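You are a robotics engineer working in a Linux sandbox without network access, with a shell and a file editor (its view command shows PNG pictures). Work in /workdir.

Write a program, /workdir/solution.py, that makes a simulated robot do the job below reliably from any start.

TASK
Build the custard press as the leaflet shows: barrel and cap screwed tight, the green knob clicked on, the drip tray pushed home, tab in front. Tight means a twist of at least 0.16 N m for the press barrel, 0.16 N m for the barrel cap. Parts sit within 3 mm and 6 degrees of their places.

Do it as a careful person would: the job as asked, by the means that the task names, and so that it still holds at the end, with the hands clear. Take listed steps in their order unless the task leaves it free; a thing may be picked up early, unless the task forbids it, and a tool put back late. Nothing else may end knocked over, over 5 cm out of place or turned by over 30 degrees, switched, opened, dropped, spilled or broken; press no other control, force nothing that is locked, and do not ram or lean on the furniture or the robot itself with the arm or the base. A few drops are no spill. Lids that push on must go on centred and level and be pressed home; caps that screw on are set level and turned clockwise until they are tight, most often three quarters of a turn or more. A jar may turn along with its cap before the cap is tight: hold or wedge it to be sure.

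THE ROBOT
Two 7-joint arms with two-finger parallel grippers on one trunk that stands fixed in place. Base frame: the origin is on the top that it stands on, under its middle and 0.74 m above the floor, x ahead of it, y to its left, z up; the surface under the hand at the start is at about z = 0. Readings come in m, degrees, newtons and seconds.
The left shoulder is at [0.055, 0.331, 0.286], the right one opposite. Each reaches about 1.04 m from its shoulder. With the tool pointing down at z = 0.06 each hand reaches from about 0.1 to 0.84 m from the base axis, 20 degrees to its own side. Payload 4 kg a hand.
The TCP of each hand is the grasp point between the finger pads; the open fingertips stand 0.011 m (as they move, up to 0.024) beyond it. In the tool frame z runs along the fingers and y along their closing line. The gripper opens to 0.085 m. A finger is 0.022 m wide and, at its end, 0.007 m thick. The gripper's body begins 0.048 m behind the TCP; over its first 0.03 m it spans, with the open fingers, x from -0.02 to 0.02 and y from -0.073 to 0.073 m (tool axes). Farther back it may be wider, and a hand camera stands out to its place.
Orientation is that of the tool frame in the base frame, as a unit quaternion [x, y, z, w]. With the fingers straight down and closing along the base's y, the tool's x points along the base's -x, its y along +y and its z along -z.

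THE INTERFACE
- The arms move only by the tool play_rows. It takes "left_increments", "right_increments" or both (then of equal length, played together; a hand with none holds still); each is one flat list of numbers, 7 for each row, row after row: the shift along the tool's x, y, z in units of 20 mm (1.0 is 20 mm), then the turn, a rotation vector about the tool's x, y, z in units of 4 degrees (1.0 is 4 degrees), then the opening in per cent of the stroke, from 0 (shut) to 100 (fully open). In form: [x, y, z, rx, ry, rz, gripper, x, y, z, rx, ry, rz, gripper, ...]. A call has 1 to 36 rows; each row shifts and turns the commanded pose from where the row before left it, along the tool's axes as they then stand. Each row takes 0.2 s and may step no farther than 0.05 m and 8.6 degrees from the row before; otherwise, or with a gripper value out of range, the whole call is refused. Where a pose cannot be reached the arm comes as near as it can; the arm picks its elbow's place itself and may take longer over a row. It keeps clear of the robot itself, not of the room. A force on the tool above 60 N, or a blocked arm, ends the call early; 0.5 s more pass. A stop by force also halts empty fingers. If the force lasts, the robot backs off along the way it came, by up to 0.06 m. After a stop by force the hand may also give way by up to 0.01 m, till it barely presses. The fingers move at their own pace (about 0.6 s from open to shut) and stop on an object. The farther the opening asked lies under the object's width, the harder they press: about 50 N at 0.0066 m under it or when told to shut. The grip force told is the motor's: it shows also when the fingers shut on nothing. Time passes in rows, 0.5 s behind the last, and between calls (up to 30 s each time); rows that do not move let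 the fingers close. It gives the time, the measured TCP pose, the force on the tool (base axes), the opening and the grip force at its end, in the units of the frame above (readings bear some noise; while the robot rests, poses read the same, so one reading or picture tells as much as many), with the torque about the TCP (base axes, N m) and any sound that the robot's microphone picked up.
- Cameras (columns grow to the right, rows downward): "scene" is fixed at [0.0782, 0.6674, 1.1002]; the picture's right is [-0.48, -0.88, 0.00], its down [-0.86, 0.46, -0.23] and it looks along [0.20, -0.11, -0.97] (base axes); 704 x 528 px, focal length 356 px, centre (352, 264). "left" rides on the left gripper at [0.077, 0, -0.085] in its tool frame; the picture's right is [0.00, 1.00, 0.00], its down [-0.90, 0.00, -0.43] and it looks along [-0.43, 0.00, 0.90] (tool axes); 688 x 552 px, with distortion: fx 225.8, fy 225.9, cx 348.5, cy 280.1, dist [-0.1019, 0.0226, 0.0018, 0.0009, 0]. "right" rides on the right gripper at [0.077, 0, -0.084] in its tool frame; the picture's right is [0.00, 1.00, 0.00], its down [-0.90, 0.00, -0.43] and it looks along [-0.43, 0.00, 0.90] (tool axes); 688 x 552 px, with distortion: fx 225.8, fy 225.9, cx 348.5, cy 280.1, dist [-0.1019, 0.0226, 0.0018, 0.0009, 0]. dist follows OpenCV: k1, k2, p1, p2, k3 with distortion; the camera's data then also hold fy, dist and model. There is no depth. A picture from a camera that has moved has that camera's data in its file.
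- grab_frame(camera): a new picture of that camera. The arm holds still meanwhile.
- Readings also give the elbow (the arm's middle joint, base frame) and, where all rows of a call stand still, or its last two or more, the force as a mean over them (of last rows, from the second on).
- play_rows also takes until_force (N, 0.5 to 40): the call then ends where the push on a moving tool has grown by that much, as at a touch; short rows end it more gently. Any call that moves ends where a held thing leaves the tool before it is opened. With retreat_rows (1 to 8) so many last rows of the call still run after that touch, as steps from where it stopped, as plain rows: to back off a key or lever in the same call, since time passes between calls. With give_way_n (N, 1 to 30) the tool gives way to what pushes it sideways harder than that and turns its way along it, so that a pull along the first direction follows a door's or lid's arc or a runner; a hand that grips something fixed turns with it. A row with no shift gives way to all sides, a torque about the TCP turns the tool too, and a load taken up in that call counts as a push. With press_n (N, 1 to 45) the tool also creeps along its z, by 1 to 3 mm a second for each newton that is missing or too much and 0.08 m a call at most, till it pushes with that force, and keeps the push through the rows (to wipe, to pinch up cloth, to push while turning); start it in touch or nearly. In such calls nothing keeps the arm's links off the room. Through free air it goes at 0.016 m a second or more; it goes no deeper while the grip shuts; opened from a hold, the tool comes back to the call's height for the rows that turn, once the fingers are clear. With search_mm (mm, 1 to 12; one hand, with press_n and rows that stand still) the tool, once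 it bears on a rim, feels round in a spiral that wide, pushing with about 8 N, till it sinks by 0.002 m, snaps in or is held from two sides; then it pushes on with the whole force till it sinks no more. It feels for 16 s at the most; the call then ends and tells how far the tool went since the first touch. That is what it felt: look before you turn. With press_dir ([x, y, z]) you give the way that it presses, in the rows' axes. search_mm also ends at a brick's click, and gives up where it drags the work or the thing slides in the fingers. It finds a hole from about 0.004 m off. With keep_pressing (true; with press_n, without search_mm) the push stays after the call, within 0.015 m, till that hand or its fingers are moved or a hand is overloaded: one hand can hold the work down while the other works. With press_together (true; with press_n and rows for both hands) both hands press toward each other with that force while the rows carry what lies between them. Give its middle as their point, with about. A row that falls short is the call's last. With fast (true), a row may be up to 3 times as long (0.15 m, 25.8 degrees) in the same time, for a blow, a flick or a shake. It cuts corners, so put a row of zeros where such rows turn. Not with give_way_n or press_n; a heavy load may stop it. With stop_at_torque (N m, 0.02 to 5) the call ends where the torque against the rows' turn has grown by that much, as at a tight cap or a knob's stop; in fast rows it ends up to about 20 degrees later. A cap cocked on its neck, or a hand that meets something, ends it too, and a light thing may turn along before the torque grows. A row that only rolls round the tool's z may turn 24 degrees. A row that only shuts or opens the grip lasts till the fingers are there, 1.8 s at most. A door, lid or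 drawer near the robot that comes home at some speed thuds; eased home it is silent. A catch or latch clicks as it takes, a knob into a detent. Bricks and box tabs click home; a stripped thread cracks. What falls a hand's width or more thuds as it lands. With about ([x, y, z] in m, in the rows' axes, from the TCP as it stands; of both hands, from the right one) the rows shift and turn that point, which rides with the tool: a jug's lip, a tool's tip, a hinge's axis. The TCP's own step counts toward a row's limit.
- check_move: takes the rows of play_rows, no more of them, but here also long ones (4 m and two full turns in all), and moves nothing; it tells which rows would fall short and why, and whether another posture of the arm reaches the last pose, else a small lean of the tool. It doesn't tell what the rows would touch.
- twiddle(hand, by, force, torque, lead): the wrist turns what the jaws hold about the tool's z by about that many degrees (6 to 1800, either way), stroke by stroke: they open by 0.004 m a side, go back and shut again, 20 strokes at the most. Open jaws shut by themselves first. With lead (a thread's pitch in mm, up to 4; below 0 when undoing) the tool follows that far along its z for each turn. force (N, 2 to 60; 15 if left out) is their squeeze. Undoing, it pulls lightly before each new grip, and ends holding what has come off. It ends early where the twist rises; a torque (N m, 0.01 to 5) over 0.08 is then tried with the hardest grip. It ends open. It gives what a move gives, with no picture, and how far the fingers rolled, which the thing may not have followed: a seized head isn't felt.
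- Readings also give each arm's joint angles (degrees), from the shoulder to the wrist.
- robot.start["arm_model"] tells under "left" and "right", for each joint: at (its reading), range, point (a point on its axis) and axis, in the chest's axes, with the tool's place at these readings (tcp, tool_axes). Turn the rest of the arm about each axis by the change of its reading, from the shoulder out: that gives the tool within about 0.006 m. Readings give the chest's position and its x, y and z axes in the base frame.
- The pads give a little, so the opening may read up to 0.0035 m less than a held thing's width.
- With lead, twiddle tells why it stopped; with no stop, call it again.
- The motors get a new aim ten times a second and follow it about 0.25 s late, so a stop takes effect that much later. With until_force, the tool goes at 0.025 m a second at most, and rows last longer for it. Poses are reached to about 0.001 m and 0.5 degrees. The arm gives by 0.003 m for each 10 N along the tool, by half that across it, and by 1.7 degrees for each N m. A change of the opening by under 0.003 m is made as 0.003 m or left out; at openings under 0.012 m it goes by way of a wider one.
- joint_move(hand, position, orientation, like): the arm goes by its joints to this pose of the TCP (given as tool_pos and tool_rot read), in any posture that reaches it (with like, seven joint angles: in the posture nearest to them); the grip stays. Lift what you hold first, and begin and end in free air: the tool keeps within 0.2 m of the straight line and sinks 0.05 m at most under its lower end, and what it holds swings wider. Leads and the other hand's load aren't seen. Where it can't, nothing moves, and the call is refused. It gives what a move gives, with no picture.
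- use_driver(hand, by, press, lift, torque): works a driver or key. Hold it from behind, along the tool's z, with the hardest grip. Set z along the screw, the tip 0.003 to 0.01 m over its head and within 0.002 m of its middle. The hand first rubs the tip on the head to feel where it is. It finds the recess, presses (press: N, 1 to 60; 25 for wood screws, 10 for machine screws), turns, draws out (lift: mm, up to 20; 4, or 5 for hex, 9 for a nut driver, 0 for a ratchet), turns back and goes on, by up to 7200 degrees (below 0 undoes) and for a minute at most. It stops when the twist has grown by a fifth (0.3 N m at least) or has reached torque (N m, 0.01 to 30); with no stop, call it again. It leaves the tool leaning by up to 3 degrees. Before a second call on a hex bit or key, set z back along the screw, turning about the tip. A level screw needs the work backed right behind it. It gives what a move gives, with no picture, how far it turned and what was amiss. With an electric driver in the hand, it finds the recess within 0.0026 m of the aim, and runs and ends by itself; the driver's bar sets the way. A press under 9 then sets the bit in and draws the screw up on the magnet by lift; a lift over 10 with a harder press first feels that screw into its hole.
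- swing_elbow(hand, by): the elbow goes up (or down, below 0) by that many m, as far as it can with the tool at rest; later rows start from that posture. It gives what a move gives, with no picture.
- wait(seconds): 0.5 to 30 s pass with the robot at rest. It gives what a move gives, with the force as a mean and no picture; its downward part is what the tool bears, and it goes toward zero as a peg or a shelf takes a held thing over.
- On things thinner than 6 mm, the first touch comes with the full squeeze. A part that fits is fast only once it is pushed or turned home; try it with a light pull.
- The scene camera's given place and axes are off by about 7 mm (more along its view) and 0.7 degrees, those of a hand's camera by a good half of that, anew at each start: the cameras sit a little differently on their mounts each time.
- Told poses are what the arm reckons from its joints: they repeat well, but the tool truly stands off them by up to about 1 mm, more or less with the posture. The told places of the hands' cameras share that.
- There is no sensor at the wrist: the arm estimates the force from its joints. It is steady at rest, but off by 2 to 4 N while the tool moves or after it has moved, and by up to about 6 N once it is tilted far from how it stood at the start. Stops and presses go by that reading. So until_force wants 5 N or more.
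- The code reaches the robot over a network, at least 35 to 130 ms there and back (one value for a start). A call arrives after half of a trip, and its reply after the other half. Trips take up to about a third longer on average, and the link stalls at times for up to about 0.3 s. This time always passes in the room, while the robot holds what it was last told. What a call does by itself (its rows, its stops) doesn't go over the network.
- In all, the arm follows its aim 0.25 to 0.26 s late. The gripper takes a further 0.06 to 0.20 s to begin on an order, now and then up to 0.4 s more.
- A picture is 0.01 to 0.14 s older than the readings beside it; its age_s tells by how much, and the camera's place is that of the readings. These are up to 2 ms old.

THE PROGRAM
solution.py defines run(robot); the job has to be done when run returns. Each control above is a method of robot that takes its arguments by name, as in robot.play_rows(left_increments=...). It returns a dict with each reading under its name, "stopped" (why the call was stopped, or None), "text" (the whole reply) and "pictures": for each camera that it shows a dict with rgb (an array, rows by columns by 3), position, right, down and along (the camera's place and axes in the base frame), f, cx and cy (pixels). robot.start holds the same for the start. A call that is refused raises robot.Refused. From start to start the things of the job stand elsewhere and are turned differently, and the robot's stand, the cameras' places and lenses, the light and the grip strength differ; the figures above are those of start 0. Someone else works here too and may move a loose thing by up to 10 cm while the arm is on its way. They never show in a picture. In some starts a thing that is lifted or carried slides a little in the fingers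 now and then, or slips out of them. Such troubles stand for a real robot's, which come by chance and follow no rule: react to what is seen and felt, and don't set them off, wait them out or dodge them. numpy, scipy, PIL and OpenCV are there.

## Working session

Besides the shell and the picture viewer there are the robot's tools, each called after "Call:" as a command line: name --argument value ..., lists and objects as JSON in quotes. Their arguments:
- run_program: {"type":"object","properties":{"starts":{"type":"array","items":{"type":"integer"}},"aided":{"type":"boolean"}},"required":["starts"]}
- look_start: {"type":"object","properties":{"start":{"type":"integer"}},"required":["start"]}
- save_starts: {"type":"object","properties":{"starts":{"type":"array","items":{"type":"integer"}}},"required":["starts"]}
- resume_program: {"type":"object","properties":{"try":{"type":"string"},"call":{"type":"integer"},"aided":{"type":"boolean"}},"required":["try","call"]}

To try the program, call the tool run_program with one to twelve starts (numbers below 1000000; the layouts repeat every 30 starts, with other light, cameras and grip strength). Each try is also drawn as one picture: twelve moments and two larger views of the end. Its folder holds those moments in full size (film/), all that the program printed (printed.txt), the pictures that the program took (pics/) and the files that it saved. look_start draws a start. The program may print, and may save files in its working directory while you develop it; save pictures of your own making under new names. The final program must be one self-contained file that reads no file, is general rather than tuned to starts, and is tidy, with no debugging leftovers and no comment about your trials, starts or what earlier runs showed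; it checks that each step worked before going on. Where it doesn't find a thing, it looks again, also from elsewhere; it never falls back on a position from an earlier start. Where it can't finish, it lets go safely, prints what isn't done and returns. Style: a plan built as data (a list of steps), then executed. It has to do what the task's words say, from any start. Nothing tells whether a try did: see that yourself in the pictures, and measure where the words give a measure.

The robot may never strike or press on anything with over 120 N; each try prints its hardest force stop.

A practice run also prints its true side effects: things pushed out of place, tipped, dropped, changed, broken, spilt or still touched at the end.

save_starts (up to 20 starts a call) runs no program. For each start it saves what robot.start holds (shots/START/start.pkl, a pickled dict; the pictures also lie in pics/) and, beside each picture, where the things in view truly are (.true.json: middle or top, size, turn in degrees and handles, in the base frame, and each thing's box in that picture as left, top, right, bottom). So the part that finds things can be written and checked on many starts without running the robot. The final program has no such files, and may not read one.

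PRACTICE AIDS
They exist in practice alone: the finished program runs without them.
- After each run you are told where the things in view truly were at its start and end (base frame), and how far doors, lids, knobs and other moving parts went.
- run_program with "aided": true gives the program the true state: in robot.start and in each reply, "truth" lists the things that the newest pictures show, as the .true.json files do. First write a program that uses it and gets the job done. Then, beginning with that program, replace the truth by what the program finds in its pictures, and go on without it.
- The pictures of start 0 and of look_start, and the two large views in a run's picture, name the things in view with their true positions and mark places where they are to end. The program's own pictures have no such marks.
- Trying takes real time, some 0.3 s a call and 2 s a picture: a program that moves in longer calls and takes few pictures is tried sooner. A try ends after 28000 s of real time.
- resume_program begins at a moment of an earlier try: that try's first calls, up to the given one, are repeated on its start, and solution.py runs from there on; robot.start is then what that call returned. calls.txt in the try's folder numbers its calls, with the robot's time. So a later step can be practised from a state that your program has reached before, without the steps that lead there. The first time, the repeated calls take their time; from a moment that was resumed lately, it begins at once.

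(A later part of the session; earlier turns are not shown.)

```bash
cd /workdir && cat src/50_arm.py src/60_planner.py
```

```text
# ----------------------------------------------------------------------------
# The arms
# ----------------------------------------------------------------------------

STROKE = 0.085


def fingertip(width):
    """How far the fingertips stand beyond the TCP at this opening."""
    return np.sqrt(0.057 ** 2 - (width / 2 - 0.005) ** 2) - 0.0325


def hand_spheres(width):
    """Spheres (x, y, z, radius; tool axes) that cover the pads, and those that cover the rest."""
    tip, half, knuckle = fingertip(width) / MM, width / 2 / MM, 50 + 130 * width
    pads = [(x, half + y, tip - 1.5, 1.5) for x in (-9.5, -3, 3, 9.5) for y in (1.5, 5.5)]
    pads += [(x, half + 7, tip - back, 7) for x in (-4.5, 4.5) for back in (10, 20, 30)]
    body = [(x, y, z, 13) for x in (-8, 8) for y, z in
            ((half + 14, tip - 46), ((half + 14 + knuckle) / 2, tip / 2 - 53), (knuckle, -60), (knuckle, -80))]
    body += [(0, 14, -68, 22), (-42, 4, -98, 21), (82, 8, -98, 21), (58, 28, -148, 28), (52, 0, -125, 28)]
    body += [(0, 0, -z, 42 if z < 200 else 48) for z in range(115, 330, 35)]
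    return [np.vstack([group, np.multiply(group, [1, -1, 1, 1])]) * MM for group in (pads, body)]


class Arm:
    """One arm with its gripper: what it can reach, and how it is moved."""

    def __init__(self, link, name):
        self.link, self.name = link, name
        model = link.readings["arm_model"][name]
        joints = np.array(model["point"]) + link.readings["chest position"]
        self.shoulder = np.r_[joints[0, :2], joints[1, 2]]
        self.upper, self.fore = norm(joints[3] - joints[1]), norm(joints[5] - joints[3])
        self.hand = norm(np.array(model["tcp"]) - model["point"][5])
        self.aim = self.pose
        self.opening = self.width

    def reading(self, what):
        return np.array(self.link.readings[f"{self.name}_{what}"], float)

    @property
    def pose(self):
        return frame(self.reading("tool_pos"), Rotation.from_quat(self.reading("tool_rot")).as_matrix())

    @property
    def width(self):
        return float(self.reading("gripper_width"))

    def bones(self, poses):
        """Elbow and wrist for tool poses, with the elbow straight above the arm's line."""
        wrist = poses[..., :3, 3] - self.hand * poses[..., :3, 2]
        span = np.clip(norm(wrist - self.shoulder, axis=-1, keepdims=True), 0.15, self.upper + self.fore)
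        out = unit(wrist - self.shoulder)
        along = (self.upper ** 2 - self.fore ** 2 + span ** 2) / (2 * span)
        rise = np.sqrt(np.maximum(self.upper ** 2 - along ** 2, 0))
        return self.shoulder + along * out + rise * unit(Z - out * out[..., 2:]), wrist

    def strain(self, poses):
        """For tool poses: near 0 in an easy posture, above 1 beyond the joints' ranges."""
        elbow, wrist = self.bones(poses)
        span = norm(wrist - self.shoulder, axis=-1)
        forearm, tool = unit(wrist - elbow), poses[..., :3, 2]
        side = unit(np.cross(wrist - self.shoulder, Z))
        hinge = unit(np.cross(tool, forearm) + 0.3 * side)
        bend, swivel, roll = (np.degrees(np.arccos(np.clip((a * b).sum(-1), -1, 1)))
                              for a, b in ((forearm, tool), (hinge, side), (hinge, poses[..., :3, 1])))
        out = wrist[..., :2] - self.shoulder[:2]
        bearing = np.abs(np.degrees(np.arctan2(out[..., 1], out[..., 0])))
        return np.max([(0.29 - span) / 0.036, (span - 0.66) / 0.058, (0.22 - norm(out, axis=-1)) / 0.06,
                       (bearing - 100) / 35, (bend - 95) / 17, (30 - bend) / 35, (swivel - 40) / 50,
                       (roll - 90) / 62, 0 * span], axis=0)

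    def polar(self, pose):
        """A tool pose as the wrist's bearing, radius and height and the tool's yaw and leans."""
        wrist = self.bones(pose)[1] - self.shoulder
        yaw, roll, pitch = Rotation.from_matrix((pose @ turn(X, 180))[:3, :3]).as_euler("ZXY", True)
        bearing = heading(wrist)
        return np.array([bearing, norm(wrist[:2]), pose[2, 3], wrap(yaw - bearing), roll, pitch])

    def unpolar(self, values):
        bearing, radius, height, yaw, roll, pitch = values
        pose = turn(Z, yaw + bearing) @ turn(X, roll) @ turn(Y, pitch) @ turn(X, 180)
        pose[:3, 3] = self.shoulder + radius * toward(bearing) + self.hand * pose[:3, 2]
        pose[2, 3] = height
        return pose

    def swing(self, start, goal, count=12):
        """Poses from start to goal that go round the arm's base and unwind the wrist."""
        first = self.polar(start)
        wound = self.reading("joint angles")[[4, 6]].sum() * (-1 if self.name == "left" else 1)
        first[3] = wound + wrap(first[3] - wound)
        return [self.unpolar(v) for v in np.linspace(first, self.polar(goal), count)]

    def rows(self, path, step, spin):
        """The rows that take the commanded pose along the path, easing in and out."""
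        path = [self.aim, *path]
        lengths = [max(norm(b[:3, 3] - a[:3, 3]) / step, norm(rotation_between(a, b)) / spin, 1e-6)
                   for a, b in zip(path, path[1:])]
        marks = np.r_[0, np.cumsum(lengths)]
        count = np.arange(np.ceil(marks[-1]) + 2 * (marks[-1] > 1.5 and step > 0.005))
        pace = np.minimum(1, np.minimum(count + 1, count[::-1] + 1) / 3) if step > 0.005 else count * 0 + 1
        rows, last = [], self.aim
        for mark in np.cumsum(pace) / pace.sum() * marks[-1]:
            i = min(np.searchsorted(marks, mark), len(lengths))
            pose = between(path[i - 1], path[i], (mark - marks[i - 1]) / lengths[i - 1])
            rows.append([*(inv(last) @ pose)[:3, 3] / 0.02, *rotation_between(last, pose) / 4, self.percent])
            last = pose
        return rows

    @property
    def percent(self):
        return float(np.clip(100 * self.opening / STROKE, 0, 100))

    def play(self, rows, **options):
        """Play rows; tells whether they ran to their end."""
        for first in range(0, len(rows), 36):
            flat = [float(v) for row in rows[first:first + 36] for v in row]
            if self.link.call("play_rows", **{f"{self.name}_increments": flat}, **options)["stopped"]:
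                return False
        return True

    def follow(self, path, step=0.035, spin=7.5, **options):
        """Move through the poses; tells whether the tool got to the last one.

        The commanded pose is not told, so its reckoning is drawn toward the measured one.
        """
        done = self.play(self.rows(path, step, spin), **options)
        pose, goal = self.pose, path[-1]
        there = norm(pose[:3, 3] - goal[:3, 3]) < 0.005 and norm(rotation_between(pose, goal)) < 2
        self.aim = between(goal, pose, 0.35) if done and there else pose
        return done and there

    def raise_elbow(self):
        """Bring the elbow back up if it has drifted aside; tells whether it had."""
        drifted = self.bones(self.pose)[0][2] - self.reading("elbow")[2] > 0.025
        if drifted:
            self.link.call("swing_elbow", hand=self.name, by=0.4)
            self.aim = self.pose
        return drifted

    def untwist(self):
        """Turn the upper arm back if it has wound round its own axis. This needs free air."""
        joints, (bearing, _, _, yaw, _, _) = self.reading("joint angles"), self.polar(self.aim)
        if abs(joints[2]) > 55:
            with contextlib.suppress(self.link.robot.Refused):
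                self.link.call("joint_move", hand=self.name, position=self.aim[:3, 3].tolist(),
                               orientation=Rotation.from_matrix(self.aim[:3, :3]).as_quat().tolist(),
                               like=np.array([-bearing, 10, 0, joints[3], 0, joints[5], -yaw]).tolist())

    def set_opening(self, width):
        self.opening = width
        self.play([[0] * 6 + [self.percent]])

    def press(self, force, rows, **options):
        """Push straight down with this force for so many rows."""
        down = [float(v) for v in -self.aim[2, :3]]
        self.play([[0] * 6 + [self.percent]] * rows, press_n=force, press_dir=down, **options)
        self.aim = self.pose

    def twiddle(self, **options):
        """Turn what the jaws hold; tells why it stopped."""
        stopped = self.link.call("twiddle", hand=self.name, **options)["stopped"]
        self.aim, self.opening = self.pose, self.width
        return stopped or ""


class Link:
    """The robot, with its newest readings and the sounds that it has heard."""

    def __init__(self, robot):
        self.robot, self.readings, self.heard = robot, dict(robot.start), ""

    def call(self, control, **arguments):
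        reply = getattr(self.robot, control)(**arguments)
        self.readings.update(reply)
        self.heard += " ".join(re.findall(r"heard:(.*)", reply["text"]))
        return reply
# ----------------------------------------------------------------------------
# Choosing grips and ways. A load is a held part with its pose in the tool's frame.
# ----------------------------------------------------------------------------

HOVER = 0.06
FROM_ABOVE = [shift(z=share * HOVER) for share in (0.3, 0.65, 1)]
EYE = np.array([0.077, 0, -0.085])

Grip = namedtuple("Grip", "cost pose width opening")
Transfer = namedtuple("Transfer", "cost grip pick target")
Goal = namedtuple("Goal", "poses approach steepest")


def grips(part):
    """The ways to hold a part, the best first, each with the tool's pose in the part's frame."""
    found = []
    for rank, (x, y, z, yaw, width, reach) in enumerate(part.pinches):
        for pitch, share in itertools.product((0, *range(-155, 160, 10)), (1, 0.35)):
            pose = pointing_down(np.array([x, y, z]) * MM, yaw, pitch) @ shift(z=share * reach * MM - fingertip(width * MM))
            body = hand_spheres(width * MM)[1]
            if (part.shape.distance(carry(pose, body[:, :3])) - body[:, 3]).min() > 2 * MM:
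                cost = abs(pitch) / 25 + (pitch != 0) + 4 * (share < 1) + (0, 1.5, 3.5, 1.5)[rank]
                found.append(Grip(cost, pose, width * MM, min(STROKE, (width + 16) * MM)))
    return sorted(found, key=lambda grip: grip.cost)


def spun(part, poses):
    """The poses that are as good as these: a round part may be turned about its axis."""
    return np.array([pose @ turn(Z, spin) for pose in poses for spin in range(0, 360 if part.round else 1, 10)])


def on_table(poses):
    return Goal(poses, FROM_ABOVE, 180)


class Planner:
    """Rates tool poses by reach and by room, among the things whose poses are known."""

    def __init__(self, arm, poses):
        self.arm, self.poses = arm, poses
        self.clutter, self.failed = None, []

    def solids(self, *skip):
        return [(part.shape, pose) for part, pose in self.poses.items() if part not in skip]

    def room(self, centres, radii, skip=()):
        """The least gap of each set of spheres to the things, up to 0.04 m."""
        solids = self.solids(*skip) + [(POLE, shift(x=-0.05)), (POLE_FOOT, np.eye(4))]
        solids.append((OTHER_ARM, frame(self.arm.shoulder * [1, -1, 0])))
        if LEAFLET in self.poses:
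            solids.append((WALL, self.poses[LEAFLET]))
        radii, gaps = np.broadcast_to(radii, centres.shape[:-1]), np.full(centres.shape[:-1], 0.04)
        for shape, pose in solids:
            near = norm(centres - carry(pose, shape.middle), axis=-1) < shape.radius + radii + 0.04
            if near.any():
                gaps[near] = np.minimum(gaps[near], shape.distance(carry(inv(pose), centres[near])) - radii[near])
        return gaps.min(-1)

    def gaps(self, tools, opening, skip=(), load=None):
        """For tool poses: the gaps to the things and to the table, and how deep they go into clutter."""
        spheres = np.vstack(hand_spheres(opening))
        if load:
            skin = carry(load[1], load[0].shape.skin)
            skin = skin[::len(skin) // 80 + 1]
            spheres = np.vstack([spheres, np.c_[skin, np.full(len(skin), 2 * MM)]])
        centres = np.einsum("nij,kj->nki", tools[:, :3, :3], spheres[:, :3]) + tools[:, None, :3, 3]
        elbow, wrist = self.arm.bones(tools)
        centres = np.concatenate([centres, np.linspace(wrist, elbow, 6, axis=1)[:, 1:4]], 1)
        radii = np.r_[spheres[:, 3], [0.055] * 3]
        depth = self.clutter.depth(centres, radii) if self.clutter else np.zeros(len(tools))
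        return self.room(centres, radii, skip), (centres[..., 2] - radii).min(1), depth

    def clearance(self, tool, opening):
        gap, height, depth = self.gaps(tool[None], opening)
        return min(gap[0], height[0] - 0.05) if depth[0] <= 0 else 0

    def rate(self, tools, opening, part=None, approach=FROM_ABOVE):
        """The cost of working at each tool pose, with the way back along the tool and along the approach."""
        stages = [tools @ shift(z=-back) for back in (0, 0.015, 0.035, HOVER)] + [move @ tools for move in approach]
        strain = self.arm.strain(np.array(stages)).max(0)
        cost = np.full(len(tools), np.inf)
        good = (strain < 1) & (tools[:, 2, 2] < 0.1)
        if good.any():
            gap, height, depth = (values.reshape(len(stages), -1) for values in
                                  self.gaps(np.vstack([stage[good] for stage in stages]), opening, (part,)))
            gap, lean = gap.min(0), 1 + tools[good, 2, 2]
            cost[good] = np.where((gap > 0.5 * MM) & (height.min(0) > 0.5 * MM), 0, np.inf)
            cost[good] += 2 * strain[good] ** 2 + 3 * np.maximum(1 - gap / 0.015, 0) ** 2 + 250 * depth.max(0) + lean
        for pose in self.failed:
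            cost += 3 * np.exp(-(norm(tools[:, :3, 3] - pose[:3, 3], axis=1) / 0.02) ** 2
                               - 3 * (1 - np.abs(tools[:, :3, 1] @ pose[:3, 1])))
        return cost

    def placing(self, part, hold, width, goal):
        """For a part held like this: the cost of the best of the goal's poses, and that pose."""
        targets = spun(part, goal.poses)
        costs = self.rate(targets @ hold, width + 0.008, part, goal.approach)
        return costs.min(), targets[costs.argmin()]

    def transfer(self, part, start, goal):
        """The best way to bring the part from this pose to the goal in one grip, or None."""
        best = Transfer(np.inf, None, None, None)
        for grip in grips(part):
            if grip.cost < best.cost and angle(grip.pose[:3, 2], -Z) < goal.steepest + 1:
                picks = spun(part, [start]) @ grip.pose
                costs = grip.cost + self.rate(picks, grip.opening, part)
                if costs.min() < best.cost:
                    cost, target = self.placing(part, grip.pose, grip.width, goal)
                    if cost + costs.min() < best.cost:
                        best = Transfer(cost + costs.min(), grip, picks[costs.argmin()], target)
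        return best if best.grip else None

    def free_spots(self, part, near, count=6):
        """Places on the table with room to set the part down, apart from each other, the best first."""
        spots = np.array([self.arm.shoulder * [1, 1, 0] + radius * toward(bearing)
                          for radius in np.arange(0.25, 0.6, 0.03) for bearing in range(-70, 100, 5)])
        centres, radius = spots[:, None] + 0.01 * Z, 0.06
        room = self.room(centres, radius, (part,)) - self.clutter.depth(centres, radius + 0.03)
        costs = -room + 0.06 * norm(spots - near, axis=1) + 0.15 * np.abs(norm(spots - self.arm.shoulder, axis=1) - 0.48)
        costs[room < min(part.shape.radius, 0.055) + 0.012 - radius] = np.inf
        while count and np.isfinite(costs.min()):
            spot, count = spots[costs.argmin()], count - 1
            costs[norm(spots - spot, axis=1) < 0.07] = np.inf
            yield spot

    def stopover(self, part, goal):
        """A transfer to a free spot, from where the part gets to the goal or can at least be stood upright."""
        start = self.poses[part]
        for tilt in part.tilts[:2]:
            options = []
            for spot in self.free_spots(part, start[:3, 3]):
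                onward = on_table([frame(spot)]) if tilt else goal
                yaws = range(0, 360, 30) if tilt or not part.round else [0]
                for pose in (frame(spot) @ turn(Z, yaw) @ part.resting(tilt) for yaw in yaws):
                    if (second := self.transfer(part, pose, onward)) and (
                            first := self.transfer(part, start, on_table([pose]))):
                        options.append(first._replace(cost=first.cost + second.cost))
                if len(options) > 2:
                    break
            if options:
                return min(options, key=lambda option: option.cost)
        return None

    def push(self, face, stroke):
        """The best pose for the shut fingers at the end of a push on an upright face along its y, or None."""
        pads, tools, costs = hand_spheres(0.0)[0], [], []
        for yaw, back, side in itertools.product(range(0, 360, 30), range(0, 50, 12), range(-45, 46, 15)):
            tool = turn(Y, side) @ turn(X, back) @ pointing_down((0, 0, 0), yaw) @ shift(z=-fingertip(0))
            centres = carry(tool, pads[:, :3])
            tools.append(face @ shift(y=-(centres[:, 1] + pads[:, 3])[centres[:, 2] < 0.018].max()) @ tool)
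            costs.append((back + 1.5 * abs(side)) / 20 + (yaw % 180 != 90) + (yaw % 90 != 0))
        for share in (0, 0.5, 1):
            costs = costs + self.rate(frame(-share * stroke * face[:3, 1]) @ np.array(tools), 0.0, TRAY)
        return tools[costs.argmin()] if np.isfinite(costs.min()) else None

    def route(self, start, goal, opening, load=None, lowest=0.0):
        """A way from start to goal: up, round the arm's base as low as there is room, and down."""
        best, way = np.inf, None
        from_ends = np.minimum(np.arange(25), np.arange(25)[::-1])
        for level in np.arange(min(max(lowest, min(start[2, 3], goal[2, 3])), 0.43), 0.44, 0.02):
            swing = np.array(self.arm.swing(*(shift(z=max(0, level - pose[2, 3])) @ pose for pose in (start, goal)), 25))
            gap, height, depth = self.gaps(swing, opening, load[:1] if load else (), load)
            wanted = np.minimum(0.02, min(gap[0], gap[-1]) + 0.004 * from_ends)
            lack = max((wanted - MM - gap).max(), (0.01 - height).max(), depth[2:-2].max(),
                       (self.arm.strain(swing).max() - 1.05) / 50)
            if lack < best:
                best, way = lack, [*swing[::2], goal]
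            if lack <= 0:
                break
        return way

    def viewpoints(self, point, distance, opening, load=None, skip=()):
        """Tool poses from which the camera has the point in clear sight at about that distance, and their costs."""
        tools = np.array([pointing_down(point, yaw, pitch) @ frame(-EYE - (distance + more) * unit(slant))
                          for slant in ((-0.25, 0, 1), (-0.15, 0.4, 1), (-0.15, -0.4, 1)) for more in (0, 0.08)
                          for pitch in (0, -20, 20) for yaw in range(0, 360, 20)])
        strain = np.maximum(self.arm.strain(tools), self.arm.strain(shift(z=0.03) @ tools))
        tools, strain = tools[strain < 0.9], strain[strain < 0.9]
        gap, height, depth = self.gaps(tools, opening, load[:1] if load else (), load)
        eyes = tools[:, :3, :3] @ EYE + tools[:, :3, 3]
        hidden = sum(shape.hides(carry(inv(pose), eyes), carry(inv(pose), point))
                     for shape, pose in self.solids(*skip) + [(ARM_BASE, frame(self.arm.shoulder * [1, 1, 0]))])
        costs = (strain ** 2 + 3 * (1 + tools[:, 2, 2]) + 8 * norm(eyes - point, axis=1) + 3 * hidden
                 + 30 * np.maximum(0.135 - height, 0))
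        good = (gap > 0.02) & (height > 0.03) & (depth <= 0)
        return tools[good], costs[good], eyes[good]
```

```bash
cd /workdir && sed -n 285,318p src/70_worker.py; cat dev/x2.py; cat dev/trace.py; cat dev/ed.py; cat lg.sh sum.sh
```

```text
        self.go(transfer.pick @ shift(z=-HOVER))
        view = self.look()
        if not self.confirm(part, [view]):
            raise Trouble(f"the {part.name} is no longer where it was")
        self.review([view], transfer.pick[:3, 3], part)
        pick = self.poses[part] @ hold
        if not np.isfinite(self.planner.rate(pick[None], self.arm.opening, part)[0]):
            self.planner.failed.append(pick)
            raise Trouble(f"there is no room to take the {part.name} this way")
        self.move([pick @ shift(z=-HOVER)], step=0.005)
        if not self.feel(pick, step=0.005, force=9):
            self.planner.failed.append(pick)
            raise Trouble(f"the hand met something on its way to the {part.name}")
        if not self.confirm(part, [self.look()]):
            raise Trouble(f"the {part.name} is not between the fingers")
        self.settle(self.poses[part] @ hold)
        held = inv(self.arm.pose) @ self.poses[part]
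        self.arm.set_opening(RING_GRIP if part is RING else 0.0)
        if abs(self.arm.width - transfer.grip.width) > min(0.005, 0.6 * transfer.grip.width):
            self.planner.failed.append(pick)
            raise Trouble(f"the fingers did not close on the {part.name}")
        view, squash = self.look(), inv(held) @ RING_SQUASH @ held if part is RING else np.eye(4)
        squash[:3, 3] = 0
        pose = fit(part, view.tool @ held @ squash, [view], play=GRIPPED, axes=view.tool[:3, :3]).pose @ inv(squash)
        self.traced = copy.copy(part)
        self.traced.shape = Tracing(part.shape, pose, view, squash)
        if part.colour in ("grey", "black"):
            self.traced.colour = "any"
        self.first_held = inv(view.tool) @ pose
        self.load, self.origin = (part, self.first_held), self.poses.pop(part)

    def pick(self, part, transfer):
        self.grasp(part, transfer)
        self.lift()
def run(robot):
    w = Assembler(robot); w.park_other_arm(); w.take_stock(); step = PLAN[3]; arm = w.arm
    def ring():
        v = w.look(); t = _true(RING)
        if not t: return 'unseen'
        return '%s t%s w%.1f f%.1f' % (np.round(carry(inv(arm.pose), t['centre']) * 1000 - [0, 0, fingertip(arm.width) * 1000]).astype(int), t['tilt'], arm.width * 1000, arm.reading('grasp_force'))
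    def mv(path, step):
        n = 0
        while not arm.follow(path, step=step) and n < 2: n += 1; path = path[-1:]
        return '*' * n
    A, B, C, D = (44, 3.3, 39.5), (41, 3.3, 41), (45.5, 3.3, 39.5), 'wall'
    for variant in (A, C, B, A, C, B, A, C, B, D, D):
        try:
            w.find(RING); home = w.poses[HOLDER] @ shift(z=0.043)
            if apart(RING, w.poses[RING], home)[0] > 0.0035 or apart(RING, w.poses[RING], home)[1] > 4:
                _log('EXP reset from', _ab(RING, inv(home) @ w.poses[RING]))
                w.pick(RING, w.planner.transfer(RING, w.poses[RING], on_table([home]))); w.set_down([home @ shift(z=0.004)]); w.find(RING)
            tr = w.planner.transfer(RING, w.poses[RING], w.goal(step)); hold = inv(w.poses[RING]) @ tr.pick
            if variant == 'wall':
                arm.opening = 0.017; w.go(tr.pick @ shift(y=0.0175, z=-HOVER)); w.confirm(RING, [w.look()])
                pick = w.poses[RING] @ hold @ shift(y=0.0175, z=fingertip(0.0415) - fingertip(0.017))
                w.move([shift(z=0.016) @ pick], step=0.008); w.settle(shift(z=0.016) @ pick)
                ok = w.feel(shift(z=0.004) @ pick, step=0.001, force=5); pick = shift(z=0.0006) @ arm.aim; w.move([pick], step=0.002)
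                first = second = 0
            else:
                first, deeper, second = variant
                arm.opening = 0.058; w.go(tr.pick @ shift(z=-HOVER)); w.confirm(RING, [w.look()])
                pick = shift(z=-deeper * MM) @ w.poses[RING] @ hold
                ok = w.feel(pick, step=0.005, force=9); w.confirm(RING, [w.look()]); pick = shift(z=-deeper * MM) @ w.poses[RING] @ hold
                if not ok: pick[2, 3] = max(pick[2, 3], arm.aim[2, 3] + 0.0005)
                w.settle(pick)
            out = []
            arm.set_opening(first * MM); out.append('shut ' + ring())
            s = mv([shift(z=0.005) @ pick], 0.002); out.append('up5' + s + ring())
            if second != first: arm.set_opening(second * MM); out.append('tight ' + ring())
            s = mv([shift(z=0.03) @ pick], 0.005); up = shift(z=0.08) @ pick; out.append('up30' + s + ring())
            s = mv([up, shift(x=0.05) @ up, shift(y=0.05) @ up, up, shift(z=0.02) @ pick], 0.045); out.append('shaken' + s + ring())
            w.settle(shift(z=0.02) @ pick); mv([shift(z=0.001) @ pick], 0.003); arm.set_opening(0.02 if variant == 'wall' else 0.058); mv([arm.aim @ shift(z=-HOVER)], 0.012)
            _log('EXP', variant, ok, 'lean %.0f' % angle(pick[:3, 2], -Z), ' | '.join(out))
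        except Trouble as e:
            _log('EXP trouble', e); w.recover()
# dev tracing: wraps methods, logs to log.txt, dumps view meta
import resource, os, time, pickle, functools
np.set_printoptions(precision=1, suppress=True, linewidth=200)
cv2.setNumThreads(1)
_J = open('joints.txt', 'w', buffering=1); _F = open('log.txt', 'w', buffering=1); _S = dict(n=0, d=0, w=None, pics=0, last=None)
def _log(*a):
    w = _S['w']; print('[%d p%d %.0fs c%.0f]' % (_S['n'], _S['pics'], w.link.readings['time'] if w else 0, time.process_time()), ' ' * _S['d'], *a, file=_F)
def _rel(T):
    w = _S['w']; U = inv(w.poses[STAND]) @ T if STAND in w.poses else T
    return '%s tilt %.1f' % (U[:3, 3] * 1000, angle(U[:3, 2], Z))
def _ab(p, T): return '%s tilt %.1f yaw %.0f' % (T[:3, 3] * 1000, angle(T[:3, 2], Z), heading(T[:3, 0]))
def _wrap(cls, name, after=None, before=None, quiet=False):
    f = getattr(cls, name)
    @functools.wraps(f)
    def g(self, *a, **k):
        if isinstance(self, Worker): _S['w'] = self
        tag = ' '.join(x.name if isinstance(x, Part) else x.part.name if hasattr(x, 'way') else '' for x in a).strip()
        pre = before(self, *a, **k) if before else None
        if not quiet: _log(name, tag); _S['d'] += 1
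        try: r = f(self, *a, **k)
        except Trouble as e:
            if not quiet or after: _log('!!', name, e)
            raise
        finally:
            if not quiet: _S['d'] -= 1
        if after:
            t = after(self, r, pre, *a, **k)
            if t: _log(name, tag, '->', t)
        return r
    setattr(cls, name, g)
_call = Link.call
def _counted(self, control, **k):
    _S['n'] += 1; r = _call(self, control, **k)
    if control != 'grab_frame':
        print(_S['n'], control, np.round(r['left_joint angles']).astype(int), np.array(r['left_tool_pos']) * 1000, 'w %.1f' % (r['left_gripper_width'] * 1000), 'F', np.array(r['left_ft_force']), np.round(r['right_joint angles']).astype(int) if _S['n'] < 4 else '', file=_J)
        t = [l for l in r['text'].split('\n') if l and not l.startswith(('left_', 'right_', 'chest', 'time', 'left joints'))]
        if t: _log('  .', control, {a: b for a, b in k.items() if 'incr' not in a and a != 'press_dir'}, t, 'F', np.array(r['left_ft_force']))
    return r
Link.call = _counted
_fit = fit
_FITS = []
def fit(part, *a, **k):
    r = _fit(part, *a, **k); _FITS.append((part, r)); del _FITS[:-60]; return r
_meta = open('views.pkl', 'wb')
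def _look(s, v, pre):
    _S['pics'] += 1
    pickle.dump(dict(n=_S['n'], pic={**s.link.readings['pictures']['left'], 'rgb': cv2.imencode('.png', v.rgb)[1]}, tool=v.tool, width=v.width, table=v.table, mount=s.mount,
                     poses={p.name: T for p, T in s.poses.items()}, seated=[p.name for p in s.seated], load=s.load and (s.load[0].name, s.load[1]), truth=s.link.readings.get('truth')), _meta); _meta.flush()
_wrap(Worker, 'look', _look, quiet=True)
for n in ('take_stock', 'survey', 'find', 'refresh'): _wrap(Worker, n)
for n in ('assemble', 'pick', 'set_down', 'push_home', 'centre_ring', 'screw_tight', 'click_on', 'recover', 'press_from_above'): _wrap(Assembler, n)
_wrap(Worker, 'calibrate', lambda s, r, p, st, v: 'q %.2f mount %s %s stand %s' % (st.quality, s.mount[:3, 3] * 1000, rotation_between(inv(s.arm.pose) @ camera_pose(s.link.readings['pictures']['left']), s.mount) * 10, _ab(STAND, st.pose)), quiet=True)
_wrap(Worker, 'sightings', lambda s, r, p, part, f: ' | '.join('%.2f %s' % (x.quality, _ab(part, x.pose)) for x in r[:2]) + ' next ' + str([round(float(x.quality), 2) for x in r[2:5]]), quiet=True)
_wrap(Worker, 'locate', lambda s, r, p, part, *a: '%s %s' % (r, _ab(part, s.poses[part]) if r else ''), quiet=True)
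_wrap(Worker, 'confirm', lambda s, r, p, part, v, **k: '%s q %.2f moved %s' % (r, max(_FITS[-1][1].quality, 0), (s.poses[part] - p)[:2, 3] * 1000) if not r or _FITS[-1][1].quality < 0.5 or norm((s.poses[part] - p)[:2, 3]) > 0.0009 else None, lambda s, part, v, **k: s.poses[part], quiet=True)
_TN = {'stand':'press stand','piston':'press piston','collar':'portion collar','barrel':'press barrel','knob':'palm knob'}
def _true(part):
    t = _S['w'].link.readings.get('truth') or []
    t = t.get('things', []) if isinstance(t, dict) else t
    return next((x for x in t if x['name'] == _TN.get(part.name, part.name)), None)
def _insp(s, r, p, v):
    part = s.load[0]; T = s.load[1]; t = _true(part)
    d = '%s p%.1f' % ((carry(T, part.shape.middle) - carry(p, part.shape.middle)) * 1000, rotation_between(np.eye(4), T @ inv(p))[1])
    err = '' if not t else 'ERR %s tilt %s' % ((carry(T, part.shape.middle) - carry(inv(v.tool), t['centre'])) * 1000, t['tilt'])
    return 'q %s took %s at %s %s' % (' '.join('%.2f' % x[1].quality for x in _FITS[1:3]), d, _rel(v.tool @ T), err)
def _pre(s, v): _FITS.clear(); return s.load[1]
_wrap(Assembler, 'inspect', _insp, _pre, quiet=True)
_wrap(Assembler, 'grasp', lambda s, r, p, part, t: 'cost %.1f lean %.0f/%.0f w %.1f held %s' % (t.cost, angle(t.pick[:3, 2], -Z), angle(t.grip.pose[:3, 2], -Z), s.arm.width * 1000, s.load[1][:3, 3] * 1000), quiet=True)
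_wrap(Assembler, 'insert', lambda s, r, p, st: _rel(s.arm.pose @ s.load[1]))
_wrap(Arm, 'press', lambda s, r, p, *a, **k: _rel(s.pose @ _S['w'].load[1]) if _S['w'].load else None, quiet=True)
_chk = Assembler.check
def _check(s, step):
    try: _chk(s, step)
    finally: _log('check', step.part.name, *['q %.2f %s' % (x.quality, _rel(x.pose)) for _, x in _FITS[-2:]], 'MB', resource.getrusage(0).ru_maxrss // 1024)
Assembler.check = _check
def sub(p,*pairs):
    p='/workdir/'+p; s=open(p).read()
    for a,b in zip(pairs[::2],pairs[1::2]):
        assert s.count(a)==1,(p,a,s.count(a)); s=s.replace(a,b)
    open(p,'w').write(s)
def cut(p,a,b,new):
    p='/workdir/'+p; s=open(p).read(); assert s.count(a)==1,(a,s.count(a)); i=s.index(a); j=s.index(b,i) if b else len(s); open(p,'w').write(s[:i]+new+s[j:])
V,A,PL,W,PN,PT,TR='src/40_vision.py','src/50_arm.py','src/60_planner.py','src/70_worker.py','src/80_plan.py','src/30_parts.py','dev/trace.py'
#!/bin/bash
# lg.sh run [from-regex to-regex]: compact log
grep -v "joints allow a turn about the tool's z of: \[[-0-9., ]*\]\"\] F" /workdir/runs/$1/log.txt | sed -e 's/ tilt 0.0//g' -e 's/  */ /g' -e 's/\[ /[/g' -e 's/ \]/]/g' -e 's/ yaw -\?0 / /g' -e "s/; the commanded pose [^\"']*//" -e 's/ (left hand)//' -e 's/the force on the tool changed by as much as was asked/FORCE/' -e "s/{'hand': 'left', 'by.*lead': 2}//" -e 's/ c[0-9]*\]/]/' -e 's/ next \[.*//' | cut -c1-220 | if [ -n "$2" ]; then sed -n "/$2/,/$3/p"; else cat; fi
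#!/bin/bash
# sum.sh run...: anomalies only
for r in "$@"; do echo "== $r"; ./lg.sh $r | grep -E "!!|check |locate .* False|confirm .* False|grasp .* cost|insert .* ->|press ->|search_mm|out of reach.*short by|joint_move|heard" | grep -vE "!! (assemble|pick|set_down|insert) " | sed -e 's/ MB [0-9]*//' -e 's/\[[0-9]* p\([0-9]*\) \([0-9]*\)s\]/p\1/' -e 's/ held \[.*//' -e 's/ F \[.*//' | awk '{printf "%s; ", $0} /check /{print ""}' | cut -c1-900; echo; done
```

```bash
cd /workdir && cat src/40_vision.py
```

```text
# ----------------------------------------------------------------------------
# Seeing. Solids are pairs of a shape and its pose.
# ----------------------------------------------------------------------------

# Ranges of log(red / green), log(blue / green) and log(brightness), each less the table's.
COLOURS = {
    "table": ((-0.06, 0.045), (-0.08, 0.04), (-1.3, 0.5)),
    "cream": ((0.12, 0.24), (-0.2, 0.05), (-0.7, 1)),
    "paper": ((0.12, 0.2), (0.02, 0.1), (-0.3, 1)),
    "grey": ((0.035, 0.26), (-0.02, 0.22), (-1.2, 1)),
    "black": ((-0.05, 0.3), (0.0, 0.3), (-4, -0.3)),
    "wood": ((0.25, 0.5), (-0.45, -0.12), (-1.3, 0.4)),
    "red": ((0.6, 4), (-0.36, 0.15), (-2, 1)),
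    "orange": ((0.45, 1.6), (-3, -0.3), (-1.5, 1)),
    "green": ((-3, -0.2), (-3, -0.15), (-2, 1)),
    "blue": ((-3, -0.05), (0.3, 3), (-2, 1)),
}
SEEN = 1
BIT = {"any": SEEN, **{name: 2 << i for i, name in enumerate(COLOURS)}}
BALL = unit([p for p in itertools.product((-1, 0, 1), repeat=3) if any(p)])

# How far a fit may shift (m) and turn (degrees) a thing, along and about three axes.
RESTING = (0.02, 0.02, 0, 0, 0, 10)
LEVEL = (0.004, 0.004, 0.004, 0, 0, 6)
GRIPPED = (0, 0.001, 0, 0, 0, 0.5)
CREEPING = (0.0002, 0.0002, 0.0002, 0, 0.2, 0.1)
SLIDING = (0.003, 0.0005, 0.003, 0.2, 4, 0.2)
MOUNT_PLAY = (0.004, 0.004, 0.006, 0.5, 0.5, 0.5)
FREELY = {"play": (0.004, 0.004, 0.004, 6, 6, 6), "reaches": (6, 4, 3, 2, 1.5, 1.5)}

Sighting = namedtuple("Sighting", "quality pose mount")


def best(sightings):
    return max(sightings, key=lambda sighting: sighting.quality, default=Sighting(0, None, None))


def foremost(scored, count):
    """Of pairs of a score and an item, the items with the highest scores."""
    return [item for _, item in sorted(scored, key=lambda pair: -pair[0])[:count]]


def table_colour(rgb):
    """The median of the pale green pixels, or None if there are few."""
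    pixels = rgb[::4, ::4].reshape(-1, 3) + 4.0
    red, blue = (np.log(pixels[:, i] / pixels[:, 1]) for i in (0, 2))
    green = (red + blue < -0.13) & (red > -0.35) & (red < -0.03) & (blue > -0.35) & (pixels[:, 1] > 70)
    return np.median(pixels[green], 0) if green.mean() > 0.04 else None


def camera_pose(picture):
    axes = Rotation.from_matrix(np.transpose([picture[key] for key in ("right", "down", "along")]))
    return frame(picture["position"], axes.as_matrix())


class View:
    """One picture of the hand camera: where things fall in it, its colours and its edges."""

    def __init__(self, picture, tool, width, table, mount):
        self.tool, self.width = tool, width
        self.focal, self.centre = np.array([picture["f"], picture["fy"]]), np.array([picture["cx"], picture["cy"]])
        self.rgb, self.distortion, self.table = picture["rgb"], picture["dist"], table
        self.gain = 150 / table[1]
        self.correct(mount)

    def correct(self, mount):
        """Take the camera to sit at this pose in the tool's frame."""
        self.pose = self.tool @ mount
        self.labels = self.colours() * self.uncovered()

    @property
    def eye(self):
        return self.pose[:3, 3]

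    def project(self, points):
        x, y, z = np.moveaxis(carry(inv(self.pose), points), -1, 0)
        x, y = (np.clip(c / np.maximum(z, 1e-4), -4, 4) for c in (x, y))
        k1, k2, p1, p2, k3 = self.distortion
        r2 = x * x + y * y
        scale = 1 + r2 * (k1 + r2 * (k2 + r2 * k3)) + 2 * (p1 * y + p2 * x)
        return np.stack([x * scale + p2 * r2, y * scale + p1 * r2], -1) * self.focal + self.centre

    def shows(self, points):
        """The colour bits at these points; 0 outside the picture and behind the hand."""
        return sample(self.labels, self.project(points))

    def colours(self):
        logs = np.log((cv2.GaussianBlur(np.float32(self.rgb), (0, 0), 0.7) + 4) / np.float32(self.table))
        features = np.dstack([logs[..., 0] - logs[..., 1], logs[..., 2] - logs[..., 1], logs.mean(2)])
        labels, cross = np.full(features.shape[:2], SEEN, np.uint16), cv2.getStructuringElement(cv2.MORPH_CROSS, (3, 3))
        for name, ranges in COLOURS.items():
            grow = cv2.erode if name == "table" else cv2.dilate
            labels[grow(cv2.inRange(features, *np.transpose(ranges)), cross) > 0] |= BIT[name]
        return labels

    def uncovered(self):
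        mask = np.zeros(self.rgb.shape[:2], np.uint8)
        mask[4:-4, 4:-4] = 1
        for x, y, z, radius in np.vstack(hand_spheres(self.width)):
            if x < 0.03 and z > -0.09:
                self.blank(mask, carry(self.tool, [x, y, z] + BALL * (radius * (1.3 if z < -0.03 else 1) + 1.5 * MM)))
        return mask

    def blank(self, layer, points):
        """Clear the layer within the outline of these points."""
        pixels = self.project(points[carry(inv(self.pose), points)[:, 2] > 0.005])
        if len(pixels):
            cv2.fillConvexPoly(layer, cv2.convexHull(np.round(pixels).astype(np.int32)), 0)

    @cached_property
    def grain(self):
        """For each pixel, how clearly an edge runs near it, and the doubled angle of its normal."""
        red, green, blue = cv2.split(cv2.GaussianBlur(self.rgb * np.float32(self.gain), (0, 0), 0.8))
        tensor = 0
        for layer in ((red + green + blue) / 3, 1.5 * (red - green), 1.5 * (blue - green)):
            gx, gy = (cv2.Sobel(layer, cv2.CV_32F, *order, scale=1 / 8) for order in ((1, 0), (0, 1)))
            tensor = tensor + np.dstack([gx * gx - gy * gy, 2 * gx * gy, gx * gx + gy * gy])
        tensor = cv2.GaussianBlur(tensor, (0, 0), 0.8)
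        return np.float16(tensor[..., :2] / (tensor[..., 2:] + 25))

    def agreement(self, pixels, normals):
        """For each set of pixels, how well edges with these normals run through them."""
        doubled = np.c_[normals[:, 0] ** 2 - normals[:, 1] ** 2, 2 * normals[:, 0] * normals[:, 1]]
        return np.tensordot(np.float64(sample(self.grain, pixels)), doubled, 2)

    def open_to(self, points, solids):
        """Which of the points are in the picture and not hidden."""
        keep = self.shows(points) > 0
        for shape, pose in solids:
            keep[keep] = ~shape.hides(carry(inv(pose), points[keep]), carry(inv(pose), self.eye))
        return keep

    def marks(self, shape, pose, solids=(), spacing=3.0):
        """The shape's visible edge points, their pixels and the edges' normals in the picture."""
        eye = carry(inv(pose), self.eye)
        points, tangents = shape.marks(eye, max(spacing * norm(eye - shape.middle) / self.focal[0], shape.radius / 30))
        keep = self.open_to(carry(pose, points), [(shape, pose), *solids])
        points, ahead = carry(pose, points[keep]), carry(pose, points[keep] + 0.1 * MM * tangents[keep])
        pixels = self.project(points)
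        return points, pixels, unit(self.project(ahead) - pixels)[:, ::-1] * [1, -1]

    def edges(self, pixels, normals, reach):
        """How far along each normal the likeliest edge lies (pixels), and how clear it is (0 to 1)."""
        steps = np.arange(-reach - 1, reach + 1.01, 0.25)
        places, along = pixels[:, None] + steps[:, None] * normals[:, None], normals[:, None, ::-1] * [1, -1]
        image = np.float32(self.rgb)
        left, middle, right = (cv2.remap(image, np.float32(places + k * along), None, cv2.INTER_CUBIC)
                               for k in (-1, 0, 1))
        profile = (left + middle + right) / 3
        slope = self.gain * norm(profile[:, 4:] - profile[:, :-4], axis=-1)
        before, here, after = slope[:, :-2], slope[:, 1:-1], slope[:, 2:]
        merit = np.where((here > before) & (here >= after), here * np.exp(-(steps[3:-3] / reach) ** 2), 0)
        peak = np.arange(len(pixels)), merit.argmax(1)
        fine = 0.125 * (before - after)[peak] / np.minimum((before + after - 2 * here)[peak], -1e-6)
        across = self.gain * norm((left - right)[:, 3:-3][peak], axis=-1) / 2
        clear = np.clip((here[peak] - 1.5 * across - 3) / 10, 0, 1) * (merit[peak] > 0)
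        return steps[3:-3][peak[1]] + np.clip(fine, -0.25, 0.25), clear


def sample(layer, pixels):
    cols, rows = (np.clip(pixels[..., i] + 0.5, 0, layer.shape[1 - i] - 1).astype(int) for i in (0, 1))
    return layer[rows, cols]


def levers(points, pulls, pivot):
    """How pixel offsets with these gradients grow with a shift and a turn in the pivot's axes."""
    return np.c_[pulls @ pivot[:3, :3], np.radians(np.cross(points - pivot[:3, 3], pulls) @ pivot[:3, :3])]


def crowded(pixels, normals):
    """Which edge points have another edge running close beside them."""
    apart = pixels[None] - pixels[:, None]
    across = np.abs((apart * normals[:, None]).sum(-1))
    return ((across > 0.7) & (norm(apart, axis=-1) < 3.2) & (np.abs(normals @ normals.T) > 0.93)).any(1)


def fit(part, pose, views, solids=(), play=RESTING, axes=np.eye(3), reaches=(4, 3, 2, 1.5, 1.5), mount_play=0):
    """Move the part within its play till its edges lie on those of the pictures.

    With mount_play the camera's place on the hand is fitted too.
    """
    spread, state = np.r_[play, np.broadcast_to(mount_play, 6)], np.zeros(12)
    pivot, start = frame(carry(pose, part.shape.middle), axes), pose
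    cameras, views = [view.pose for view in views], [copy.copy(view) for view in views]
    for reach in reaches:
        table = [np.zeros((0, 15))]
        for view in views:
            points, pixels, normals = view.marks(part.shape, pose, solids)
            if len(points):
                pulls = np.transpose([((view.project(points + 0.1 * MM * axis) - pixels) * normals).sum(1)
                                      for axis in (X, Y, Z)]) / (0.1 * MM)
                slopes = np.c_[levers(points, pulls, pivot), -levers(points, pulls, view.pose)] * spread
                table.append(np.c_[slopes, *view.edges(pixels, normals, reach), 1 - 0.8 * crowded(pixels, normals)])
        table, step = np.vstack(table), np.zeros(12)
        slopes, (offsets, clear, alone) = table[:, :12], table[:, 12:].T
        for _ in range(6):
            weighted = slopes.T * clear * alone / (1 + ((offsets - slopes @ step) / (0.3 * reach)) ** 2) ** 2
            step = np.linalg.solve(weighted @ slopes + np.eye(12), weighted @ offsets - state)
        state = state + step
        pose = pivot @ nudge((state * spread)[:6]) @ inv(pivot) @ start
        for view, camera in zip(views, cameras):
            view.pose = camera @ nudge((state * spread)[6:])
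    found = (clear * alone) @ np.exp(-(offsets - slopes @ step) ** 2) / (alone.sum() + 8)
    return Sighting(found * painted(part, pose, views, solids) ** 0.5, pose, inv(views[0].tool) @ views[0].pose)


class Tracing:
    """The edges of a shape just as one picture shows them. It stands in for the shape in later fits."""

    def __init__(self, shape, pose, view, squash):
        points, pixels, normals = view.marks(shape, pose @ squash, spacing=2)
        offsets, clear = view.edges(pixels, normals, 2.5)
        across, along = (ways @ view.pose[:3, :2].T for ways in (normals, normals[:, ::-1] * [1, -1]))
        points = points + across * (offsets * carry(inv(view.pose), points)[:, 2] / view.focal[0])[:, None]
        self.points, self.tangents = carry(inv(pose), points[clear > 0.4]), along[clear > 0.4] @ pose[:3, :3]
        self.middle, self.radius = shape.middle, shape.radius

    def marks(self, eye, spacing):
        return self.points, self.tangents

    def hides(self, points, eye):
        return np.zeros(len(points), bool)


def follow_in_hand(part, holds, view, solids):
    """A sighting of a held part that has had these poses in the tool's frame and may have slid since."""
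    def sight(start, play, reaches):
        return fit(part, view.tool @ start, [view], solids, play, view.tool[:3, :3], reaches)

    stayed = best(sight(held, CREEPING, (2.5, 1.5, 1.5)) for held in holds)
    if stayed.quality > 0.7 or not len(part.shape.points):
        return stayed
    points, tangents = (carry(holds[-1], part.shape.points + k * part.shape.tangents)[::2] for k in (0, 0.1 * MM))
    shifts = MM * np.array([(x, 0, z) for x in np.arange(-8.4, 8.5, 0.7) for z in np.arange(-7, 11, 0.7)])
    starts = []
    for pitch in np.arange(-24, 25, 1.5):
        swivel = shift(z=0.012) @ turn(Y, pitch) @ shift(z=-0.012)
        here, ahead = (view.project(carry(view.tool @ swivel, p)) for p in (points, tangents))
        pixels = view.project(carry(view.tool, carry(swivel, points) + shifts[:, None]))
        scores = view.agreement(pixels, unit(ahead - here)[:, ::-1] * [1, -1]) / len(points)
        scores -= 0.002 * abs(pitch) + 5 * norm(shifts, axis=1)
        starts.append((scores.max(), frame(shifts[scores.argmax()]) @ swivel @ holds[-1]))
    slid = best(sight(start, SLIDING, (3, 2, 1.5, 1.5)) for start in foremost(starts, 4))
    return slid if slid.quality > max(0.42, stayed.quality + 0.22) else stayed


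def painted(part, pose, views, solids):
    """The share of the part, as far as it is in sight, that has its colour."""
    points = carry(pose, part.paint)
    labels = np.concatenate([view.shows(points[view.open_to(points, solids)]) for view in views])
    return (labels & BIT[part.colour] > 0).sum() / (len(labels) + 1)


def fit_near(part, poses, views, solids=(), **options):
    """The best fit from those of the poses, or of small level shifts of them, whose edges agree best."""
    span = max(13.5, 80 * part.shape.radius)
    shifts = np.array(list(itertools.product(np.arange(-span, span + 1, 1.5) * MM, repeat=2)))
    starts = []
    for pose in poses:
        total = np.zeros(len(shifts))
        for view in views:
            points, pixels, normals = view.marks(part.shape, pose, solids, spacing=5)
            moves = np.array([view.project(points + MM * axis) - pixels for axis in (X, Y)]) / MM
            total += view.agreement(pixels + np.tensordot(shifts, moves, 1), normals)
        starts.append((total.max(), shift(*shifts[total.argmax()]) @ pose))
    return best(fit(part, start, views, solids, **options) for start in foremost(starts, 3))


def leaning(part, pose):
    """The pose tilted in various ways, with the part's lowest point as high as it was."""
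    middle, floor = frame(carry(pose, part.shape.middle)), carry(pose, part.shape.skin)[:, 2].min()
    for way, tilt in itertools.product(range(0, 360, 30), (8, 16, 25)):
        tilted = middle @ turn(toward(way), tilt) @ inv(middle) @ pose
        yield shift(z=floor - carry(tilted, part.shape.skin)[:, 2].min()) @ tilted


def supported(part, pose, solids):
    """Whether the table or a flat top of one of the solids is right under the part."""
    points = carry(pose, part.shape.skin)
    lowest = points[points[:, 2] < points[:, 2].min() + 2 * MM]
    gaps = [shape.distance(carry(inv(place), lowest)).min() for shape, place in solids if len(shape.boxes)]
    return lowest[0, 2] < 0.005 or any(abs(gap) < 0.004 for gap in gaps)


def overlaps(part, pose, solids):
    """Whether the part would reach well into one of the solids."""
    points = carry(pose, part.shape.skin)
    return any(shape.distance(carry(inv(place), points)).min() < -3 * MM for shape, place in solids)


def fringe(part, pose):
    """Points on the table a little outside the part's footprint."""
    if part is LEAFLET:
        return carry(pose, LEAFLET_FRONT)
    points = carry(pose, part.shape.skin)
    ways = np.array([toward(a) for a in range(5, 360, 20)])
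    corners = (points[(points @ ways.T).argmax(0)] + 0.012 * ways) * [1, 1, 0]
    return np.vstack([corners, (corners + np.roll(corners, 1, 0)) / 2])


class Field:
    """A grid over a stretch of the table, with what some views show at its cells, level by level."""

    CELL, LEVEL, MARGIN = 0.004, 0.008, 60

    def __init__(self, views, low, high):
        self.views = views
        xs, ys = (np.arange(a, b, self.CELL) for a, b in zip(low, high))
        self.ground = np.stack(np.meshgrid(xs, ys, [0.0], indexing="ij"), -1)[:, :, 0]
        self.labels, self.shares = {}, {}

    def at(self, level):
        if level not in self.labels:
            self.labels[level] = np.array([view.shows(self.ground + level * self.LEVEL * Z) for view in self.views])
        return self.labels[level]

    @cached_property
    def table(self):
        """The cells within the outline of the table."""
        green = np.uint8((self.at(0) & BIT["table"]).any(0))
        mask, cells = np.zeros_like(green), cv2.findNonZero(cv2.morphologyEx(green, cv2.MORPH_OPEN, np.ones((7, 7))))
        return (mask if cells is None else cv2.fillConvexPoly(mask, cv2.convexHull(cells), 1)) > 0

    def share(self, colour, level):
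        """How well the views agree on this colour; for the table, one view that shows it is enough."""
        if (colour, level) not in self.shares:
            hits = (self.at(level) & BIT[colour] > 0).sum(0)
            share = hits > 0 if colour == "table" else (hits / ((self.at(level) > 0).sum(0) + 0.2)) ** 2
            self.shares[colour, level] = np.pad(np.uint8(255 * share), self.MARGIN)
        return self.shares[colour, level]

    def match(self, colour, points):
        """For each cell, how well the points have this colour if their origin stands there."""
        total = np.zeros(self.ground.shape[:2], np.uint16)
        for i, j, level in np.round(points / [self.CELL, self.CELL, self.LEVEL]).astype(int):
            i, j = (min(max(k + self.MARGIN, 0), 2 * self.MARGIN) for k in (i, j))
            total += self.share(colour, level)[i:i + total.shape[0], j:j + total.shape[1]]
        return total / np.float32(255 * len(points))

    def room(self, solids):
        """For each cell, how far it lies from the footprints of the solids."""
        free = np.ones(self.ground.shape[:2], np.uint8)
        for shape, pose in solids:
            points = carry(pose, shape.skin)
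            cells = (points[points[:, 2] < 0.05] - self.ground[0, 0])[:, 1::-1] / self.CELL
            if len(cells):
                cv2.fillConvexPoly(free, cv2.convexHull(np.round(cells).astype(np.int32)), 0)
        return cv2.distanceTransform(free, cv2.DIST_L2, 5) * self.CELL

    def guesses(self, part, rest, solids):
        """For each likely place of a part that rests like this, the poses that suit its colour there."""
        steps = 1 if part.round and abs(rest[2, 2]) > 0.99 else int(min(90, part.shape.radius * 800))
        poses = [turn(Z, yaw) @ rest for yaw in np.linspace(0, 360, steps, False)]
        scores = np.array([self.match(part.colour, carry(pose, part.paint))
                           * (0.1 + self.match("table", fringe(part, pose)) ** 2) for pose in poses], np.float16)
        inland = cv2.erode(np.uint8(self.table), np.ones((7, 7))) > 0
        peaks = np.float32(scores.max(0) * np.where(inland | (part is LEAFLET), 1, 0.2))
        size = int(0.6 * part.shape.radius / self.CELL) * 2 + 1
        tops = (peaks == cv2.dilate(peaks, np.ones((size, size)))) & (peaks > 0.015)
        if carry(rest, part.shape.skin)[:, 2].min() < 0.005:
            tops &= self.room(solids) > min(0.5 * part.shape.radius, 0.016)
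        spots = []
        for spot in self.ground[tops][np.argsort(-peaks[tops])][:30]:
            near = norm(self.ground - spot, axis=-1) < 0.3 * part.shape.radius
            cells, local = self.ground[near], scores[:, near]
            places = [frame(cells[row.argmax()]) @ pose for pose, row in zip(poses, local)
                      if row.max() >= 0.7 * local.max()]
            if supported(part, places[0], solids) and all(norm(spot - other) > 0.01 for other in spots):
                spots.append(spot)
                yield places

    def best_views(self, part, pose, solids, count=3):
        """The views that show most of the part, and largest."""
        points = carry(pose, part.paint)
        merits = [view.open_to(points, solids).mean() ** 2 / norm(view.eye - points.mean(0)) for view in self.views]
        return foremost([pair for pair in zip(merits, self.views) if pair[0] > 0.3 * max(merits)], count)

    def search(self, part, rest, solids, count=7):
        """Sightings of a part that rests like this."""
        return [fit_near(part, poses, views, solids)
                for poses in itertools.islice(self.guesses(part, rest, solids), count)
                if (views := self.best_views(part, poses[0], solids))]


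class Clutter:
    """Whatever stands on the table beside the known solids, and all that lies beyond its edge."""

    TOPS = np.array([12, 24, 36, 50, 66, 85, 110, 140, 180, 230, 290]) * MM
    MARGIN = 0.008

    def __init__(self, field, solids):
        self.corner, layers = field.ground[0, 0, :2], []
        for view in field.views:
            known = np.ones(view.labels.shape, np.uint8)
            for shape, pose in solids:
                view.blank(known, carry(pose, shape.skin))
            layers.append(view.labels * (cv2.erode(known, np.ones((7, 7))) | (view.labels & BIT["table"] > 0)))
        standing, distances = field.table.copy(), []
        for bottom in np.r_[0.002, self.TOPS[:-1]]:
            points = field.ground[standing] + bottom * Z
            labels = np.array([sample(layer, view.project(points)) for view, layer in zip(field.views, layers)])
            standing[standing] = ~(labels & BIT["table"]).any(0) & ((labels > 0).sum(0) >= 2)
            standing = cv2.morphologyEx(np.uint8(standing), cv2.MORPH_OPEN, np.ones((3, 3))) > 0
            taken = standing | ~field.table & (bottom < 0.03)
            distances.append(np.minimum(cv2.distanceTransform(np.uint8(~taken), cv2.DIST_L2, 5), 100) * field.CELL)
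        self.distances = np.dstack(distances)

    def depth(self, centres, radii):
        """How deep each set of spheres comes into the clutter's margin."""
        i, j = (np.clip((centres[..., k] - self.corner[k]) / Field.CELL + 0.5, 0, self.distances.shape[k] - 1).astype(int)
                for k in (0, 1))
        gaps = np.hypot(self.distances[i, j], np.maximum(centres[..., 2:] - self.TOPS, 0)).min(-1)
        return np.maximum(radii + self.MARGIN - gaps, 0).max(-1)
```

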